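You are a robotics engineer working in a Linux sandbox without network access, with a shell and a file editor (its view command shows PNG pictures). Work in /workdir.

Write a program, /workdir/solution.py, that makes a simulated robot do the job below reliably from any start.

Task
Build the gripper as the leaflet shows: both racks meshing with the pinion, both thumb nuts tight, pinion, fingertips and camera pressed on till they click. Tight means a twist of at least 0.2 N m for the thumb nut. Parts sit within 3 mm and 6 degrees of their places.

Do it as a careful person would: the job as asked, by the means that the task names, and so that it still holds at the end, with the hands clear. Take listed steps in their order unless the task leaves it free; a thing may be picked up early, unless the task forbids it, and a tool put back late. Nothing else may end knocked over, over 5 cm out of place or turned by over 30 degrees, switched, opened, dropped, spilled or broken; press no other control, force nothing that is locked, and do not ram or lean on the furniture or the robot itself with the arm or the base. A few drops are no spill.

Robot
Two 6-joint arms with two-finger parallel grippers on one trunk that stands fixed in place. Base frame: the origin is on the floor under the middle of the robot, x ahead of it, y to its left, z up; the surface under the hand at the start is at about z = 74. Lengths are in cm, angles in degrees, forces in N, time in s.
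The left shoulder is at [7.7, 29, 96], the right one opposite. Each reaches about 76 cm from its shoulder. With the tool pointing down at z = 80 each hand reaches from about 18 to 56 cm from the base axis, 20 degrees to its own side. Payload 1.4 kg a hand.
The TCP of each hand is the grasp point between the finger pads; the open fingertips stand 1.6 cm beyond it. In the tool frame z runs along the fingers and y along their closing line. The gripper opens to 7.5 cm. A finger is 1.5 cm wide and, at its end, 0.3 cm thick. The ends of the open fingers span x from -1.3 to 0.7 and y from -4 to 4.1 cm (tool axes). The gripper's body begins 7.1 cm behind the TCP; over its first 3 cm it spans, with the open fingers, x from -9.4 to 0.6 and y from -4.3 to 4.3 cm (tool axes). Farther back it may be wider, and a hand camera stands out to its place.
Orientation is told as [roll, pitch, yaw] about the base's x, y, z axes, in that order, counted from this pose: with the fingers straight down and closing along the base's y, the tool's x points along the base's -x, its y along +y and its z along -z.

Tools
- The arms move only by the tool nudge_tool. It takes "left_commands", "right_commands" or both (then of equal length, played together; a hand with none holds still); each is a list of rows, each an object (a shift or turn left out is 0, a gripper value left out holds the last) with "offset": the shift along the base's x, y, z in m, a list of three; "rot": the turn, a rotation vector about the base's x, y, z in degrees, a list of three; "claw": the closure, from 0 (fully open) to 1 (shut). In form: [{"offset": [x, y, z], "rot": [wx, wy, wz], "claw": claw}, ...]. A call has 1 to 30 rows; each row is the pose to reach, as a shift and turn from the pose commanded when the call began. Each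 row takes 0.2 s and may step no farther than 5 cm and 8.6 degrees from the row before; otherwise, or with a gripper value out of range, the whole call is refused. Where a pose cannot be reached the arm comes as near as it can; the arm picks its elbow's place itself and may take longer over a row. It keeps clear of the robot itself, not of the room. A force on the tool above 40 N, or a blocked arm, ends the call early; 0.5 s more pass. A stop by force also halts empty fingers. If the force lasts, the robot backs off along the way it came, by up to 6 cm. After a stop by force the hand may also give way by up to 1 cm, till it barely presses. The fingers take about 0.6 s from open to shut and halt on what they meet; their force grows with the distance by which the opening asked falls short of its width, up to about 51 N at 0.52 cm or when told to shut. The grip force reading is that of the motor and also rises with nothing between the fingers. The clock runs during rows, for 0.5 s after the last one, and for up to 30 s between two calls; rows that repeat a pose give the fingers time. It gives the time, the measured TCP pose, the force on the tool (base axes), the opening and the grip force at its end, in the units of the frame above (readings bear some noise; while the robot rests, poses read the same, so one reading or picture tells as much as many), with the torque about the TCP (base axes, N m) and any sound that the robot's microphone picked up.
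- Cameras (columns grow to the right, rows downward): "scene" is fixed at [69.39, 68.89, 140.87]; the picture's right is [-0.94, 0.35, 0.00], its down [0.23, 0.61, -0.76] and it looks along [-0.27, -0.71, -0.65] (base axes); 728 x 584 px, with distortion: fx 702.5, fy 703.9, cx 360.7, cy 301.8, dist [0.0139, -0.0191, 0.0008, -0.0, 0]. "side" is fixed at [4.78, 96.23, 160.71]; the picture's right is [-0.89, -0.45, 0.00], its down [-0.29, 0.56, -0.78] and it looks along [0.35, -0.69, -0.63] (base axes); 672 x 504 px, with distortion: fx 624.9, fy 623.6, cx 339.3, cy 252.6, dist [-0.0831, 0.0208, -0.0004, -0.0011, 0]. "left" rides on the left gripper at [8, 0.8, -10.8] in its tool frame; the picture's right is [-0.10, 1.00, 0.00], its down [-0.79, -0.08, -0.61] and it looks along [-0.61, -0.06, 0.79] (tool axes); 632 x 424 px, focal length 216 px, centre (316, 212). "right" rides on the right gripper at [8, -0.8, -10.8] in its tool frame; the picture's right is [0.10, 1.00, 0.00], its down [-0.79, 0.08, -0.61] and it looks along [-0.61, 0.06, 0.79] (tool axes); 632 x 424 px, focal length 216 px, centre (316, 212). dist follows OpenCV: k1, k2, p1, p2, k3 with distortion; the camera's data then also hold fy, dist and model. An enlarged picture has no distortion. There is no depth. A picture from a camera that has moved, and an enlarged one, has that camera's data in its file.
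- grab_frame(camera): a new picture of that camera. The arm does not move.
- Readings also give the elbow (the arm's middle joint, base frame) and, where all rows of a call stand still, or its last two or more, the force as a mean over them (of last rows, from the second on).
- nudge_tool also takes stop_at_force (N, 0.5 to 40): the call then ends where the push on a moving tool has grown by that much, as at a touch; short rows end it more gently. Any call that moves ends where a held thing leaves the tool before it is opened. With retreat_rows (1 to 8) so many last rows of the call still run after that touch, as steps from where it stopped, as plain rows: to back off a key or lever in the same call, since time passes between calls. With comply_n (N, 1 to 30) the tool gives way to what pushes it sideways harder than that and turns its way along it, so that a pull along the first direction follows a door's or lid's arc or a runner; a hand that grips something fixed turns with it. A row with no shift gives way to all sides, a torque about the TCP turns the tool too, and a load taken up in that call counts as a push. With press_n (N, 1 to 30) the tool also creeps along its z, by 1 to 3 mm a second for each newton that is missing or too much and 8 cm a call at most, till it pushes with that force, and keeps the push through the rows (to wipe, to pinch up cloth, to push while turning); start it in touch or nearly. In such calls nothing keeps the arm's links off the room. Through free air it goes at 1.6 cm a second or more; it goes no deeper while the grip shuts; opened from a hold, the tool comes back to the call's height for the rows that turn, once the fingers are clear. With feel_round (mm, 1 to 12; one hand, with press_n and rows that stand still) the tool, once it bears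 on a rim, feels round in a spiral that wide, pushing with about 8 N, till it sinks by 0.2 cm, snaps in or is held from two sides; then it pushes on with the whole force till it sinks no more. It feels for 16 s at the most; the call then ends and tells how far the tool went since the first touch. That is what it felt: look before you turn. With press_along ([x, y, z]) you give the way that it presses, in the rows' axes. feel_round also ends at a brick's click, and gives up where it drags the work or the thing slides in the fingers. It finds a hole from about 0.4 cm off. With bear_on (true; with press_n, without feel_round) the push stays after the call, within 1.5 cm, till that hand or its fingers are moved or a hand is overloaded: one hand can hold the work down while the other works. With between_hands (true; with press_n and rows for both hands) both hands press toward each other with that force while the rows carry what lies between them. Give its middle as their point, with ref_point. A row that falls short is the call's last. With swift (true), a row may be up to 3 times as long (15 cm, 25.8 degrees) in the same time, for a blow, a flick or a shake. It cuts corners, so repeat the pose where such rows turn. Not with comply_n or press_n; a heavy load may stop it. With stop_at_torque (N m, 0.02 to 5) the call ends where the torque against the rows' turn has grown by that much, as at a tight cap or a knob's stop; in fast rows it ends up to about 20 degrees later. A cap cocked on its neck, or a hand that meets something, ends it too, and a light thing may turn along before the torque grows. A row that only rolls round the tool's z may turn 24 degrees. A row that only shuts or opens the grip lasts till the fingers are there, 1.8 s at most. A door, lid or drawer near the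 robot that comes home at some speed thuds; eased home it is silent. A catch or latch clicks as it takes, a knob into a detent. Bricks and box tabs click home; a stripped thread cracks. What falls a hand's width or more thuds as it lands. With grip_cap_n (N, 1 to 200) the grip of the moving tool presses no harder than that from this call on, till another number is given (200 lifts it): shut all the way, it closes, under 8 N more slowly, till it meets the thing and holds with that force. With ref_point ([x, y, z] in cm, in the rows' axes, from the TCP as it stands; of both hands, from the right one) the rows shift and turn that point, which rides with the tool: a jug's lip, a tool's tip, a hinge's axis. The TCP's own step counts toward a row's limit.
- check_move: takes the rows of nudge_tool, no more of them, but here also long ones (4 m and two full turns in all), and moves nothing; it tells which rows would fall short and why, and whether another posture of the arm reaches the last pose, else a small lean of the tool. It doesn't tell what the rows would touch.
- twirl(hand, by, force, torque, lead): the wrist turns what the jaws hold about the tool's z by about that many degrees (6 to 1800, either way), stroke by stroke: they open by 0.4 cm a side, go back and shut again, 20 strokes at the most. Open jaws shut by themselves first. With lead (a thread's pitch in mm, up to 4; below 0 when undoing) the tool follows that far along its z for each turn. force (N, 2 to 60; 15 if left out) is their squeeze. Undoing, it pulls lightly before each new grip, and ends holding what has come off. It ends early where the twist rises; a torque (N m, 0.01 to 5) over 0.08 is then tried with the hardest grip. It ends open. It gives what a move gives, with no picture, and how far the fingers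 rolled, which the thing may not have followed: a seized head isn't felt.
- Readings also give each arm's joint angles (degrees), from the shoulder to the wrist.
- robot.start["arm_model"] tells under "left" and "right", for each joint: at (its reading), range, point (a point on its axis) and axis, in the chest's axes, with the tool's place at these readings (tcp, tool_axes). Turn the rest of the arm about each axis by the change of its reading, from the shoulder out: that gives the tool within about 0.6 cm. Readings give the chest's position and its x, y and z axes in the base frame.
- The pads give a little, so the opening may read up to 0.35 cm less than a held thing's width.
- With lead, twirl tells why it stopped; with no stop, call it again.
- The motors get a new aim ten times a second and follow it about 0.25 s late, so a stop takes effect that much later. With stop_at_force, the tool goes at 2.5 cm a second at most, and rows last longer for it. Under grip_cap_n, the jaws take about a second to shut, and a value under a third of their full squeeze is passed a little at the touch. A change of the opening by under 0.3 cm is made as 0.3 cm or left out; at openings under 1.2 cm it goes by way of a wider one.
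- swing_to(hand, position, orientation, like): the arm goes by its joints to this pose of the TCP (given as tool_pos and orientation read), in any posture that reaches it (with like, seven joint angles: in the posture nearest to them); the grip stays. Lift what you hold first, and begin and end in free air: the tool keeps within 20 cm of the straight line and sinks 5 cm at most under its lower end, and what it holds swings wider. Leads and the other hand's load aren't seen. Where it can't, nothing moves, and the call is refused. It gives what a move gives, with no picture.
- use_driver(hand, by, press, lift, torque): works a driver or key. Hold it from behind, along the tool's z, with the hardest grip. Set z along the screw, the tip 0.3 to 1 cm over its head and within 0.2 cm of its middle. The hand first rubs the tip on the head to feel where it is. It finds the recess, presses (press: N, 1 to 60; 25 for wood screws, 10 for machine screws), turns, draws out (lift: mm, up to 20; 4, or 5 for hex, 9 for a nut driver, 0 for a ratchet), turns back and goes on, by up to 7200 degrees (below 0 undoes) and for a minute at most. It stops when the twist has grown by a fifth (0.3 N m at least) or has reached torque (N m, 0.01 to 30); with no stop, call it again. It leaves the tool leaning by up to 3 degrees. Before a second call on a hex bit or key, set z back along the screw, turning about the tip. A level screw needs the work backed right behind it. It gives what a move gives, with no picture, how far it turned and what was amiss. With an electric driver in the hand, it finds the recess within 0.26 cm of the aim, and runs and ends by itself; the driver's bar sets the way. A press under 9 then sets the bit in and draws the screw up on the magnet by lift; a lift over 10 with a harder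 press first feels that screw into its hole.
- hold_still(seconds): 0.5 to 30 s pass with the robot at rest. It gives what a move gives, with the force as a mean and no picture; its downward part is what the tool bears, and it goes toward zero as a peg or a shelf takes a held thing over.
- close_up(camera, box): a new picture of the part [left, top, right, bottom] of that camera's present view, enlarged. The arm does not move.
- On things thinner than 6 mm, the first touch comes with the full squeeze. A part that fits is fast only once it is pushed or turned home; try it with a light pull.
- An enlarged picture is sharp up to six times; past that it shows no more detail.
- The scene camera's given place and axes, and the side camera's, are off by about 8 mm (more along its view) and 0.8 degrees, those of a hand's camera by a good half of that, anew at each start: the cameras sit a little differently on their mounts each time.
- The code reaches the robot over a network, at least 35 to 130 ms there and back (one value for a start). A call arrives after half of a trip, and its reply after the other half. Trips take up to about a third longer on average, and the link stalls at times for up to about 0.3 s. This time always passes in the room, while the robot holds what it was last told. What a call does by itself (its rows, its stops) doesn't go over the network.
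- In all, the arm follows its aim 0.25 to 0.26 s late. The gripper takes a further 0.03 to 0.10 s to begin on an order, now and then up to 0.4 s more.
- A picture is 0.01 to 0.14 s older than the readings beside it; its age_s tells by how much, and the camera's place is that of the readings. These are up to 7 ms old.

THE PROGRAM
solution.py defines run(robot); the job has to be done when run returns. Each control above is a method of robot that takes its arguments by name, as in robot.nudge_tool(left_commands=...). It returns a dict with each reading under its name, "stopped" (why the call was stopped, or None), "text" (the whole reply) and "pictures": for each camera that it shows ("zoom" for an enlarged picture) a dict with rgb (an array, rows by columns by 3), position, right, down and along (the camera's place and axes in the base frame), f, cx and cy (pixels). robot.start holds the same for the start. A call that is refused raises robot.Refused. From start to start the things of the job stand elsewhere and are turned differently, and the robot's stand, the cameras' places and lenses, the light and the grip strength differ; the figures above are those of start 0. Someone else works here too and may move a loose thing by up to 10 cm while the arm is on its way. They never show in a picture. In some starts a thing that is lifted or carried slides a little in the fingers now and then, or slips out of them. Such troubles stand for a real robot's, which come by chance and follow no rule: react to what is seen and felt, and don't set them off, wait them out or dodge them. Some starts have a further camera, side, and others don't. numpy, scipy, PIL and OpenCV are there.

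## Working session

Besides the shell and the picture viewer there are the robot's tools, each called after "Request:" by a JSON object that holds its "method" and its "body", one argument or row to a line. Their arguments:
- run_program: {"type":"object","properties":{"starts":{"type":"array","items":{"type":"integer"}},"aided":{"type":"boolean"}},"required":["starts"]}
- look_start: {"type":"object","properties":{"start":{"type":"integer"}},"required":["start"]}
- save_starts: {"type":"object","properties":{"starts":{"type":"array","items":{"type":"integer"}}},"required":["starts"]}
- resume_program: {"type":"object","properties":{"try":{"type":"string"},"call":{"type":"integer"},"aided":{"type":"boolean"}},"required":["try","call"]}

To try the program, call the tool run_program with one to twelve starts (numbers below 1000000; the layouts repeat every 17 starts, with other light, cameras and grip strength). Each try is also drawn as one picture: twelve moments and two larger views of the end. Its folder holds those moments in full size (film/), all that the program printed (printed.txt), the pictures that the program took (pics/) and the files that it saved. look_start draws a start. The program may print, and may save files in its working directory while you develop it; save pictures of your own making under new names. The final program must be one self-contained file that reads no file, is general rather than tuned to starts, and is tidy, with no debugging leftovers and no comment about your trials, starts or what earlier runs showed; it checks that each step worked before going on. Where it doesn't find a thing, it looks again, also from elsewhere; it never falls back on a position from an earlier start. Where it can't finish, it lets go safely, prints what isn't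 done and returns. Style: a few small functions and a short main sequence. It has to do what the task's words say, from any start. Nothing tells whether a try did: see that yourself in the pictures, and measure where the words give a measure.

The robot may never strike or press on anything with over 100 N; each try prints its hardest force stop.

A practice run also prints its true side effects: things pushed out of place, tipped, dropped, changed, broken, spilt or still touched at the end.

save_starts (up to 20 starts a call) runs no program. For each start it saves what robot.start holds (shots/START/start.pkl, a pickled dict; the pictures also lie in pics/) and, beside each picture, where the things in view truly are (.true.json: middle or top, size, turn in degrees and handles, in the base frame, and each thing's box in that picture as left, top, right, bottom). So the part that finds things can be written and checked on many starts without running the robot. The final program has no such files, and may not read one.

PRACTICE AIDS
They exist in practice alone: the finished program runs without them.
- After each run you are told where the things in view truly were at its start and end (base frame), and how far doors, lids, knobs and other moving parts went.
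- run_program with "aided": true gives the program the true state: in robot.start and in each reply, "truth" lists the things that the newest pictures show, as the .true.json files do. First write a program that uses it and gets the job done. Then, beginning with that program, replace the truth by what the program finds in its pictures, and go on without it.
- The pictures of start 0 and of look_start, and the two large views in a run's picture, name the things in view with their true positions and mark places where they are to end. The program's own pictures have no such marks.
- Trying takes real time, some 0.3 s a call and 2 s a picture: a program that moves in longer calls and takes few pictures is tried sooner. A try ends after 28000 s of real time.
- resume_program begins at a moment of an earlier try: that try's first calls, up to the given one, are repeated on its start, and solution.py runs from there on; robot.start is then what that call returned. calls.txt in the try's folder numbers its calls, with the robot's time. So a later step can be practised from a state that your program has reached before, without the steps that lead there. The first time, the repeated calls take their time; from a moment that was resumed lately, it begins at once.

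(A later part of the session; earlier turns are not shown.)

```bash
cd /workdir && wc -l src/*.py dev/*.py | tail -80
```

```text
   270 src/a_geo.py
   194 src/b_vis.py
   271 src/c_arm.py
   172 src/d_world.py
   396 src/e_find.py
   217 src/f_plan.py
   291 src/g_job.py
    14 dev/a1.py
    10 dev/a2.py
    12 dev/a3.py
     8 dev/a4.py
    20 dev/a5.py
    14 dev/a6.py
     5 dev/around.py
    50 dev/bundle.py
    18 dev/cal.py
    24 dev/cal2.py
    14 dev/cal3.py
     4 dev/full.py
   131 dev/hook.py
    30 dev/jawfit.py
    68 dev/kin.py
  1840 dev/main.py
    78 dev/models.py
    12 dev/oor.py
     6 dev/p1.py
    19 dev/p10.py
    22 dev/p11.py
    22 dev/p12.py
     9 dev/p13.py
    20 dev/p14.py
    17 dev/p2.py
    24 dev/p3.py
    16 dev/p4.py
    12 dev/p5.py
    40 dev/p6.py
    19 dev/p7.py
    16 dev/p8.py
    34 dev/p9.py
    20 dev/plot.py
    16 dev/rep.py
    11 dev/show.py
    13 dev/st1.py
    12 dev/st2.py
     7 dev/t_help.py
    32 dev/t_near.py
    18 dev/t_near2.py
    18 dev/t_noway.py
    23 dev/t_plan.py
    21 dev/t_plan2.py
    16 dev/t_plan3.py
    14 dev/t_plan4.py
    13 dev/topview.py
   127 dev/vis.py
  4800 total
```

```bash
cd /workdir && cat src/a_geo.py src/b_vis.py
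```

```text
"""Builds the gripper of the leaflet from the parts that lie on the table.

The hand cameras fit edge models of the parts, first to find them, then to line the held part up
with its seat. Lengths are in cm and angles in radians; poses are 4 x 4 matrices.
"""
from collections import Counter
from contextlib import suppress
from functools import cache
from itertools import islice, product

import cv2
import numpy as np
from scipy.optimize import least_squares
from scipy.spatial import ConvexHull
from scipy.spatial.distance import cdist
from scipy.spatial.transform import Rotation

X, Y, Z = np.eye(3)
DEG = np.pi / 180
TABLE = 74.0


class Trouble(Exception):
    """A step did not work out."""


# ---------------------------------------------------------------- poses

def unit(v):
    return v / (np.linalg.norm(v, axis=-1, keepdims=True) + 1e-12)


def pose(at=(0, 0, 0), turn=(0, 0, 0)):
    """The pose with this position and rotation vector (or rotation matrix)."""
    turn = np.asarray(turn, float)
    T = np.eye(4)
    T[:3, :3] = turn if turn.ndim == 2 else cv2.Rodrigues(turn)[0]
    T[:3, 3] = at
    return T


def spin(degrees, axis=Z):
    return pose(turn=degrees * DEG * axis)


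def inv(T):
    return pose(-T[:3, :3].T @ T[:3, 3], T[:3, :3].T)


def apply(T, points):
    return points @ T[:3, :3].T + T[:3, 3]


def rotvec(R):
    return Rotation.from_matrix(R[:3, :3]).as_rotvec()


def change(A, B):
    """Shift and turn from pose A to pose B, in A's axes."""
    D = inv(A) @ B
    return np.r_[D[:3, 3], rotvec(D)]


def error(A, B):
    """Shift and turn from pose A to pose B, in the base axes."""
    return np.r_[B[:3, 3] - A[:3, 3], rotvec(B[:3, :3] @ A[:3, :3].T)]


def raised(T, height):
    return pose(height * Z) @ T


def level(T):
    """The pose turned by the least angle that brings its steepest axis upright."""
    k = np.abs(T[2, :3]).argmax()
    axis = T[:3, k] * np.sign(T[2, k])
    return pose(T[:3, 3], spin(np.arccos(min(axis[2], 1)) / DEG, unit(np.cross(axis, Z)))[:3, :3] @ T[:3, :3])


def turned(axis, angle, v):
    """Vectors v turned about one axis, each by its own angle."""
    c, s = np.cos(angle)[..., None], np.sin(angle)[..., None]
    return v * c + np.cross(axis, v) * s + axis * (v @ axis)[..., None] * (1 - c)


def angle_about(axis, a, b):
    return np.arctan2(np.cross(a, b) @ axis, (a * b).sum(-1) - (a @ axis) * (b @ axis))


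# ---------------------------------------------------------------- shapes of the parts

def rect(x0, x1, y0, y1):
    return np.array([[x0, y0], [x1, y0], [x1, y1], [x0, y1]], float)


def ring(r, n, x=0, y=0):
    a = np.arange(n) * 2 * np.pi / n
    return np.c_[x + r * np.cos(a), y + r * np.sin(a)]


class Shape:
    """A thing as convex solids and as points along its edges.

    A row of `points` holds the centre of the edge's rounding, the edge's direction, the normals of
    its two faces, the rounding's radius, and whether the edge shows only as an outline.
    """

    def __init__(self, step=0.08):
        self.step, self.points, self.solids, self.planes = step, np.zeros((0, 14)), [], []

    def edge(self, a, b, n1, n2, round_=0, outline=False):
        a, b, n1, n2 = (np.array(v, float) for v in (a, b, n1, n2))
        length = np.linalg.norm(b - a)
        spare = 0 if outline else min(round_ + 0.03, length / 4)
        n = max(1, round((length - 2 * spare) / self.step))
        along = spare + (length - 2 * spare) * (np.arange(n)[:, None] + 0.5) / n
        centres = a + unit(b - a) * along - round_ * (n1 + n2) / (1 + n1 @ n2)
        rest = np.tile(np.r_[unit(b - a), n1, n2, round_, outline], (n, 1))
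        self.points = np.vstack([self.points, np.c_[centres, rest]])
        return self

    def rim(self, corners, z, up=1, side=1, round_=0, closed=True):
        """A level polygon of edges; `up` -1 on an underside, `side` -1 round a hole."""
        for a, b in zip(corners if closed else corners[:-1], np.roll(corners, -1, 0)):
            self.edge([*a, z], [*b, z], up * Z, side * unit(np.cross([*(b - a), 0], Z)), round_)
        return self

    def circle(self, r, z, x=0, y=0, up=1, side=1, round_=0):
        n = max(16, round(2 * np.pi * r / self.step))
        out, top = np.c_[ring(1, n), np.zeros(n)], np.tile(up * Z, (n, 1))
        centres = [x, y, z] + out * r - round_ * (top + side * out)
        rows = np.c_[centres, np.cross(Z, out), top, side * out, np.full(n, round_), np.zeros(n)]
        self.points = np.vstack([self.points, rows])
        return self

    def uprights(self, corners, z0, z1, round_=0, outline=False):
        normals = unit(np.cross(np.c_[np.roll(corners, -1, 0) - corners, np.zeros(len(corners))], Z))
        for p, n1, n2 in zip(corners, np.roll(normals, 1, 0), normals):
            self.edge([*p, z0], [*p, z1], n1, n2, round_, outline)
        return self

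    def prism(self, corners, z0, z1):
        return self.hull([[*p, z] for z in (z0, z1) for p in corners])

    def box(self, x0, x1, y0, y1, z0, z1, round_=0, foot=False):
        corners = rect(x0, x1, y0, y1)
        self.rim(corners, z1, round_=round_).uprights(corners, z0, z1, round_)
        cut = 0.6 * round_ * (round_ > 0.07)
        self.hull([[x - dx * np.sign(x - corners[:, 0].mean()), y - dy * np.sign(y - corners[:, 1].mean()), z]
                   for x, y in corners for dx, dy, z in ((0, cut, z0), (cut, 0, z0), (0, cut, z1 - cut), (cut, 0, z1 - cut), (cut, cut, z1))])
        return self.rim(corners, z0, -1, round_=round_) if foot else self

    def rod(self, r, z0, z1, x=0):
        return self.uprights(rect(x - r, x + r, -r, r), z0, z1, r, True).prism(ring(r, 12, x), z0, z1)

    def hull(self, vertices):
        self.solids.append(np.array(vertices, float))
        self.planes.append(np.unique(ConvexHull(vertices).equations.round(5), axis=0))
        self.vertices = np.vstack(self.solids)
        self.middle = (self.vertices.min(0) + self.vertices.max(0)) / 2
        self.radius = np.linalg.norm(self.vertices - self.middle, axis=1).max()
        return self

    def cloud(self):
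        """Points about a centimetre apart that fill the boxes round the solids."""
        return np.vstack([list(product(*(np.linspace(a, b, int(b - a) + 2) for a, b in zip(solid.min(0), solid.max(0)))))
                          for solid in self.solids])

    def distance(self, points):
        """Roughly how far outside the shape these points lie."""
        return np.min([(points @ planes[:, :3].T + planes[:, 3]).max(-1) for planes in self.planes], 0)


def body_shape():
    s = Shape(0.12).box(-6.6, 6.6, -2.9, 2.9, 0, 3.14)
    s.rim(rect(-1.06, 3.06, -1.05, 1.05), 3.14, side=-1).rim(rect(-3.65, 4.42, -2.41, -1.34), 3.14, side=-1)
    s.rim(np.array([[3.65, 2.41], [-4.42, 2.41], [-4.42, 1.34], [3.2, 1.34]]), 3.14, side=-1, closed=False)
    for x in (-5.2, 5.2):
        s.rod(0.295, 3.14, 7.4, x).circle(0.2, 7.5, x)
    return s.box(-1.39, 1.39, -4.8, -2.8, 0, 1.72).box(-0.59, 0.59, -4.2, -3.66, 1.72, 2.82, 0.03)


def servo_shape():
    s = Shape().box(-1, 3, -1, 1, 0, 3.75, 0.06, True).box(-1.7, 3.7, -0.9, 0.9, 2.8, 3.05, 0.03, True)
    for x, y in product((-1.4, 3.41), (-0.5, 0.5)):
        s.circle(0.205, 3.05, x, y)
    return s.rod(0.66, 3.75, 3.9).circle(0.66, 3.9).rod(0.29, 3.9, 4.33).circle(0.22, 4.4)


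def pinion_shape():
    s = Shape(0.06)
    for k, side in product(range(16), (1, -1)):
        flank = np.array([[1.02, -0.158 * side, 0], [1.35, -0.054 * side, 0]])[::side]
        s.rim(apply(spin(22.5 * k), flank)[:, :2], 1.0, closed=False)
    return s.prism(ring(1.35, 16), 0, 1.0).rod(0.38, 1.0, 1.7).circle(0.285, 1.79)


def bearing_shape():
    s = Shape(0.06).rod(1.1, 0.04, 0.64).circle(1.1, 0.64).circle(1.1, 0.04, up=-1)
    return s.circle(0.922, 0.68).circle(0.568, 0.68)


def rack_shape():
    s = Shape().box(-3.2, 3.2, -0.486, 0.486, 0, 2.69, 0.04, True)
    s.box(1.22, 2.36, -0.405, 0.405, 2.6, 4.81, 0.06)
    for x, side in product(-3.007 + 0.4712 * np.arange(11), (1, -1)):
        s.rim(np.array([[x + 0.16 * side, 0.486], [x + 0.042 * side, 0.83]])[::side], 2.69, closed=False)
    return s.prism(rect(-3.15, 1.85, 0.4, 0.8), 1.83, 2.69)


def spacer_shape():
    s = Shape(0.05).rod(0.7, 0, 2.3).circle(0.7, 2.3, round_=0.03).circle(0.7, 0, up=-1, round_=0.03)
    return s.circle(0.33, 2.24, side=-1).circle(0.33, 0.06, up=-1, side=-1)


def cover_shape():
    s = Shape(0.12).box(-6.6, 6.6, -2.9, 2.9, 0, 0.65, foot=True).circle(1.18, 0.65, side=-1)
    for k in (1, -1):
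        s.circle(0.36, 0.65, k * 5.2, side=-1).rim(k * rect(-3.85, -0.55, 1.37, 2.35), 0.65, side=-1)
    return s


def nut_shape():
    s = Shape(0.06).rod(1.25, 0.49, 1.2).circle(1.25, 1.2).circle(1.25, 0.49, up=-1)
    return s.circle(1.15, 1.3).circle(0.32, 1.3, side=-1).prism(ring(0.8, 12), 0, 1.3)


def finger_shape():
    s = Shape().box(-0.95, 0.95, -0.75, 2.76, 0, 1.6, 0.02, True)
    s.rim(rect(-0.635, 0.635, -0.435, 0.435), 1.6, side=-1)
    return s.box(-0.645, 0.645, 0.99, 2.76, 1.5, 3.97, 0.06).box(-0.4, 0.4, 1.085, 2.66, 3.9, 6.0, 0.06)


def tip_shape():
    sleeve = rect(-0.745, 0.745, -1.145, 1.145)
    s = Shape(0.05).rim(sleeve, 0, -1).uprights(sleeve, 0, 2.05).prism(sleeve, 0, 2.05)
    s.rim(sleeve[:2], 2.04, closed=False).rim(sleeve[2:], 2.04, closed=False).rim(rect(-0.43, 0.43, -0.83, 0.83), 0, -1, -1)
    return s.box(-0.745, 0.745, -1.145, 1.145, 2.11, 2.5, 0.17)


def camera_shape():
    sleeve = rect(-1.105, 1.105, -0.8, 0.8)
    s = Shape(0.06).rim(sleeve, 0, -1).uprights(sleeve, 0, 1.15).prism(sleeve, 0, 1.15)
    s.rim(rect(-0.63, 0.63, -0.33, 0.33), 0, -1, -1).box(-1.1, 1.1, -0.795, 0.795, 1.15, 2.6, 0.08)
    return s.rod(0.585, 2.6, 3.17).circle(0.585, 3.21, round_=0.04)


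def jaws_shape(gap):
    """The robot's two fingers in the tool frame."""
    s = Shape(0.1)
    for k in (1, -1):
        def line(xs, thickness=(0, 0, 0)):
            return [np.array([x, k * (gap / 2 + t), z]) for x, t, z in zip(xs, thickness, (1.53, -1.19, -4.3))]
        front, back = line((0.61, 0.66, 0.66)), line((-0.59, -2.57, -4.33))
        outer = line((0.66, 0.64, 0.64), (0.26, 0.76, 2.03))
        for i in (0, 1):
            s.edge(*back[i:i + 2], -k * Y, [-0.8, 0, 0.6]).edge(*front[i:i + 2], -k * Y, X, outline=True)
            s.edge(*outer[i:i + 2], X, unit(np.array([-0.1, k, 0.4])))
            s.hull(front[i:i + 2] + outer[i:i + 2] + back[i:i + 2] + [back[i] + k * 0.25 * Y, back[i + 1] + k * 0.5 * Y])
        s.edge(front[0], back[0], -k * Y, Z).edge(front[0], outer[0], X, Z)
        s.prism(rect(-9.4, 0.7, *sorted((k * gap / 2, k * (gap / 2 + 2.6)))), -7.1, -4.3)
    return s.prism(rect(-9.4, 1.0, -6, 6), -10, -6.4)


SHAPES = dict(body=body_shape(), servo=servo_shape(), pinion=pinion_shape(), bearing=bearing_shape(),
              rack=rack_shape(), spacer=spacer_shape(), cover=cover_shape(), nut=nut_shape(),
              finger=finger_shape(), tip=tip_shape(), camera=camera_shape())
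STANDS = dict(bearing=(1.2, Shape().rod(1.7, -1.2, -0.75).rod(0.6, -0.75, 0).rod(0.35, 0, 0.5)),
              cover=(1.4, Shape().box(-5.4, 5.4, -3.6, 3.6, -1.4, -0.9).box(-4, -2.8, -3.5, 3.5, -0.9, 0)
                     .box(2.8, 4, -3.5, 3.5, -0.9, 0)))
# ---------------------------------------------------------------- fitting shapes to pictures

class Picture:
    """A camera's picture, with the camera's pose in the base frame."""

    def __init__(self, data, camera=None):
        self.rgb = data["rgb"]
        self.f, self.centre = data["f"], np.array([data["cx"], data["cy"]]) - 0.5
        self.size = np.array(self.rgb.shape[1::-1])
        axes = Rotation.from_matrix(np.array([data["right"], data["down"], data["along"]]).T)
        self.camera = pose(data["position"], axes.as_matrix()) if camera is None else camera
        self.smooth = cv2.GaussianBlur(self.rgb.astype(np.float32), (0, 0), 0.8)
        self.blockers, self.maps = [], {}

    def pixels(self, points):
        local = apply(inv(self.camera), points)
        return local[..., :2] / np.maximum(local[..., 2:], 0.1) * self.f + self.centre

    def on_plane(self, uv, z):
        """Where the rays through these pixels meet the level plane at height z."""
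        uv = np.asarray(uv, float)
        rays = np.concatenate([(uv - self.centre) / self.f, np.ones_like(uv[..., :1])], -1) @ self.camera[:3, :3].T
        return self.camera[:3, 3] + rays * (z - self.camera[2, 3]) / np.minimum(rays[..., 2:], -1e-3)

    def hides(self, points, blockers):
        """Which points lie behind one of the (shape, pose, margin) blockers."""
        hidden = np.zeros(len(points), bool)
        for shape, T, margin in blockers:
            start = apply(inv(T), points)
            ray = apply(inv(T), self.camera[:3, 3]) - start
            for planes in shape.planes:
                rate = planes[:, :3] @ ray.T
                t = (margin - planes[:, 3:] - planes[:, :3] @ start.T) / np.where(rate == 0, 1e-9, rate)
                hidden |= np.where(rate < 0, t, 0).max(0) < np.where(rate >= 0, t, 1).min(0)
        return hidden

    def edges(self, shape, T, blockers=(), every=1):
        """The shape's edge points that are in sight: in the base frame, as pixels, and their normals there."""
        E = shape.points[::every]
        centre, along, n1, n2 = E[:, :3], E[:, 3:6], E[:, 6:9], E[:, 9:12]
        view = unit(apply(inv(T), self.camera[:3, 3]) - centre)
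        front1, front2 = (n1 * view).sum(1) > 0, (n2 * view).sum(1) > 0
        grazing = unit(np.cross(along, view))
        grazing *= np.sign((grazing * (n1 + n2)).sum(1))[:, None]
        points = apply(T, centre + E[:, 12:13] * np.where((front1 ^ front2)[:, None], grazing, unit(n1 + n2)))
        uv = self.pixels(points)
        seen = ((front1 ^ front2) | (front1 & front2 & (E[:, 13] == 0))) & ((uv > 3) & (uv < self.size - 4)).all(1)
        seen[seen] = ~self.hides(points[seen], [(shape, T, -0.025), *self.blockers, *blockers])
        points, uv = points[seen], uv[seen]
        d = unit(self.pixels(points + 0.01 * along[seen] @ T[:3, :3].T) - uv)
        return points, uv, np.c_[d[:, 1], -d[:, 0]]

    def steps(self, uv, normals, reach):
        """How far along each normal the likeliest colour step lies, and how much it counts."""
        s = np.arange(-int(reach) - 3, int(reach) + 4.0)
        grid = uv[:, None] + s[:, None] * normals[:, None]
        across = np.c_[-normals[:, 1], normals[:, 0]][:, None]
        profile = sum(cv2.remap(self.smooth, (grid + k * across).astype(np.float32), None, cv2.INTER_LINEAR,
                                borderMode=cv2.BORDER_REPLICATE) for k in (-1.5, 0, 1.5)) / 3
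        slope = np.linalg.norm(profile[:, 2:] - profile[:, :-2], axis=2) / 2
        slope *= np.sqrt(130 / (profile[:, 1:-1].mean((1, 2))[:, None] + 30))
        s, a, b, c = s[2:-2], slope[:, :-2], slope[:, 1:-1], slope[:, 2:]
        merit = np.where((b >= a) & (b > c) & (b > 1.5), b / (b + 6), 0) * np.exp(-0.5 * (s / (0.6 * reach)) ** 2)
        best = np.arange(len(uv)), merit.argmax(1)
        a, b, c = a[best], b[best], c[best]
        fraction = np.clip(0.5 * (a - c) / np.minimum(a - 2 * b + c, -1e-6), -0.5, 0.5)
        return s[best[1]] + fraction, np.where(merit[best] > 0, b / (b + 6), 0)

    def group_edges(self, shapes, T, blockers, every):
        """Like `edges`, for a rigid group of (shape, pose in the group)."""
        placed = [(shape, T @ at, 0.02) for shape, at in shapes]
        found = [self.edges(shape, at, [*blockers, *placed[:i], *placed[i + 1:]], every) for i, (shape, at, _) in enumerate(placed)]
        return (np.vstack(column) for column in zip(*found))

    def misfit(self, shapes, T, blockers, reach):
        """A row for each edge point of the group: how far off it shows, its weight, and how the pose moves it."""
        points, uv, normals = self.group_edges(shapes, T, blockers, 1 + (reach > 6))
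        if not len(points):
            return np.zeros((0, 8))
        local = apply(inv(self.camera), points)
        g = normals * self.f / local[:, 2:]
        g = np.c_[g, -(g * local[:, :2]).sum(1) / local[:, 2]] @ self.camera[:3, :3].T @ T[:3, :3]
        return np.column_stack([*self.steps(uv, normals, reach), g, np.cross(apply(inv(T), points), g)])

    def evidence(self, shape, T, blockers):
        """The length of the shape's edges that the picture bears out, less that of the others."""
        points, uv, normals = self.edges(shape, T, blockers)
        if len(points) < 12:
            return 0.0
        offset, weight = self.steps(uv, normals, 2)
        reach = 2.5 * shape.step
        crowd = (1 - cdist(uv, uv) * apply(inv(self.camera), points)[:, 2] / self.f / reach).clip(0).sum(1)
        return float(((weight * (np.abs(offset) < 1.3) - 0.25) / crowd).sum() * reach)

    def edge_maps(self, scale):
        """How strongly the shrunken picture shows an edge, for each of twelve directions."""
        if scale not in self.maps:
            small = cv2.resize(self.smooth, None, fx=1 / scale, fy=1 / scale, interpolation=cv2.INTER_AREA)
            small = cv2.GaussianBlur(small, (0, 0), 0.6)
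            gain = np.sqrt(130 / (small.mean(2, keepdims=True) + 30))
            gx, gy = (cv2.Sobel(small, -1, k, 1 - k, scale=1 / 8) * gain for k in (1, 0))
            maps = []
            for c, s in ring(1, 24)[:12]:
                g = np.linalg.norm(gx * c + gy * s, axis=2) - 1.5 * np.linalg.norm(gy * c - gx * s, axis=2)
                maps.append(cv2.GaussianBlur((g.clip(0) / (g.clip(0) + 6)).astype(np.float32), (0, 0), 0.8))
            self.maps[scale] = np.array(maps)
        return self.maps[scale]

    def slide(self, shapes, T, reach, blockers=(), level_=False):
        """Shifts the group across the view (or along the table) by up to `reach` to where its edges match best."""
        points, uv, normals = self.group_edges(shapes, T, blockers, 2)
        if len(points) < 8:
            return T, 0.0
        depth = apply(inv(self.camera), points)[:, 2].mean()
        scale = int(np.clip(np.ptp(uv, axis=0).max() / 45, 2, 6))
        r = int(reach * self.f / depth / scale) + 1
        maps = np.pad(self.edge_maps(scale), ((0, 0), (r + 1, r + 1), (r + 1, r + 1)))
        k = np.round(np.arctan2(normals[:, 1], normals[:, 0]) * 12 / np.pi).astype(int) % 12
        u, v = np.round((uv + 0.5) / scale + 0.5).astype(int).T
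        match = np.lib.stride_tricks.sliding_window_view(maps, (2 * r + 1, 2 * r + 1), (1, 2))[k, v, u].mean(0)
        moved = (np.array(np.unravel_index(match.argmax(), match.shape))[::-1] - r) * scale
        middle = points.mean(0)
        if level_:
            shift = self.on_plane(self.pixels(middle) + moved, middle[2]) - middle
        else:
            shift = self.camera[:3, :2] @ moved * depth / self.f
        return pose(shift) @ T, float(match.max())

    def silhouette(self, placed, scale=1):
        """Which pixels of the shrunken picture these (shape, pose, ...) cover."""
        mask = np.zeros(self.size[::-1] // scale, np.uint8)
        for shape, T, *_ in placed:
            for solid in shape.solids:
                corners = (self.pixels(apply(T, solid)) + 0.5) / scale - 0.5
                cv2.fillConvexPoly(mask, cv2.convexHull((corners.clip(-5000, 5000) * 8).astype(np.int32)), 1, shift=3)
        return mask

    def hues(self):
        """How much green there is against red and against blue."""
        logs = np.log(cv2.GaussianBlur(self.smooth, (0, 0), 0.5 + self.f / 1000) + 4)
        return logs[..., 1] - logs[..., 0], logs[..., 1] - logs[..., 2]

    def mat(self):
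        """Which pixels show the green mat."""
        if "mat" not in self.maps:
            against_red, against_blue = self.hues()
            green = self.maps["mat"] = (against_red > 0.13) & (against_blue > 0.04)
            if green.mean() > 0.02:
                bright = self.smooth[..., 1] > 0.22 * np.median(self.smooth[green, 1])
                green &= bright & (against_red > 0.42 * np.median(against_red[green]))
        return self.maps["mat"].astype(np.uint8)

    def on_grid(self, mask, points):
        """The mask's values where these points show in it; 0 outside the picture."""
        return cv2.remap(mask.astype(np.float32), self.pixels(points).clip(-9, 9999).astype(np.float32), None, cv2.INTER_LINEAR)

    def cut_out(self, shapes, T, standing, reach):
        """Shifts the shapes along the table by up to `reach`, to where they cover best what stands out from it."""
        scale = self.size[0] // standing.shape[1]
        mask = self.silhouette([(shape, T) for shape in shapes], scale)
        band = cv2.dilate(mask, np.ones((7, 7), np.uint8)) - mask
        x, y, w, h = cv2.boundingRect(band)
        if mask.sum() < 10 or band.sum() < 10:
            return T, 0.0
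        middle = apply(T, shapes[0].middle)
        r = int(reach * self.f / apply(inv(self.camera), middle)[2] / scale) + 1
        pattern = (mask / mask.sum() - band / band.sum())[y:y + h, x:x + w].astype(np.float32)
        match = cv2.matchTemplate(np.pad(standing, r)[y:y + h + 2 * r, x:x + w + 2 * r], pattern, cv2.TM_CCORR)
        _, best, _, at = cv2.minMaxLoc(match)
        return pose(self.on_plane(self.pixels(middle) + scale * (np.array(at) - r), middle[2]) - middle) @ T, best / 2


def fit(pictures, shapes, T, spread, reach=12, blockers=(), prior=None, axes=None):
    """Refines the pose T of a group whose edges show within `reach` pixels; gives it with a score from 0 to 1.

    `spread` tells how far it may shift and turn from the prior, along the group's or the given axes.
    """
    prior = T if prior is None else prior
    frame = np.kron(np.eye(2), np.eye(3) if axes is None else axes[:3, :3].T @ T[:3, :3])
    stiffness = frame.T @ np.diag(1 / np.square(spread)) @ frame
    for reach in [r for r in (24, 16, 12, 8, 5, 3, 2, 2) if r <= reach]:
        rows = np.vstack([picture.misfit(shapes, T, blockers, reach) for picture in pictures])
        if len(rows) < 12:
            return T, 0.0
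        offset, weight, J, x = rows[:, 0], rows[:, 1], rows[:, 2:], np.zeros(6)
        for width in (reach, 0.6 * reach, 0.4 * reach):
            w = weight / (1 + ((offset - J @ x) / width) ** 2) ** 2 / (1 + 0.3 * reach) ** 2
            x = np.linalg.solve(J.T @ (J * w[:, None]) + stiffness, J.T @ (w * offset) + stiffness @ change(T, prior))
        T = T @ pose(x[:3], x[3:])
    return T, float(np.mean(weight * (np.abs(offset - J @ x) < 1.3)))


def alone(name):
    return [(SHAPES[name], np.eye(4))]
```

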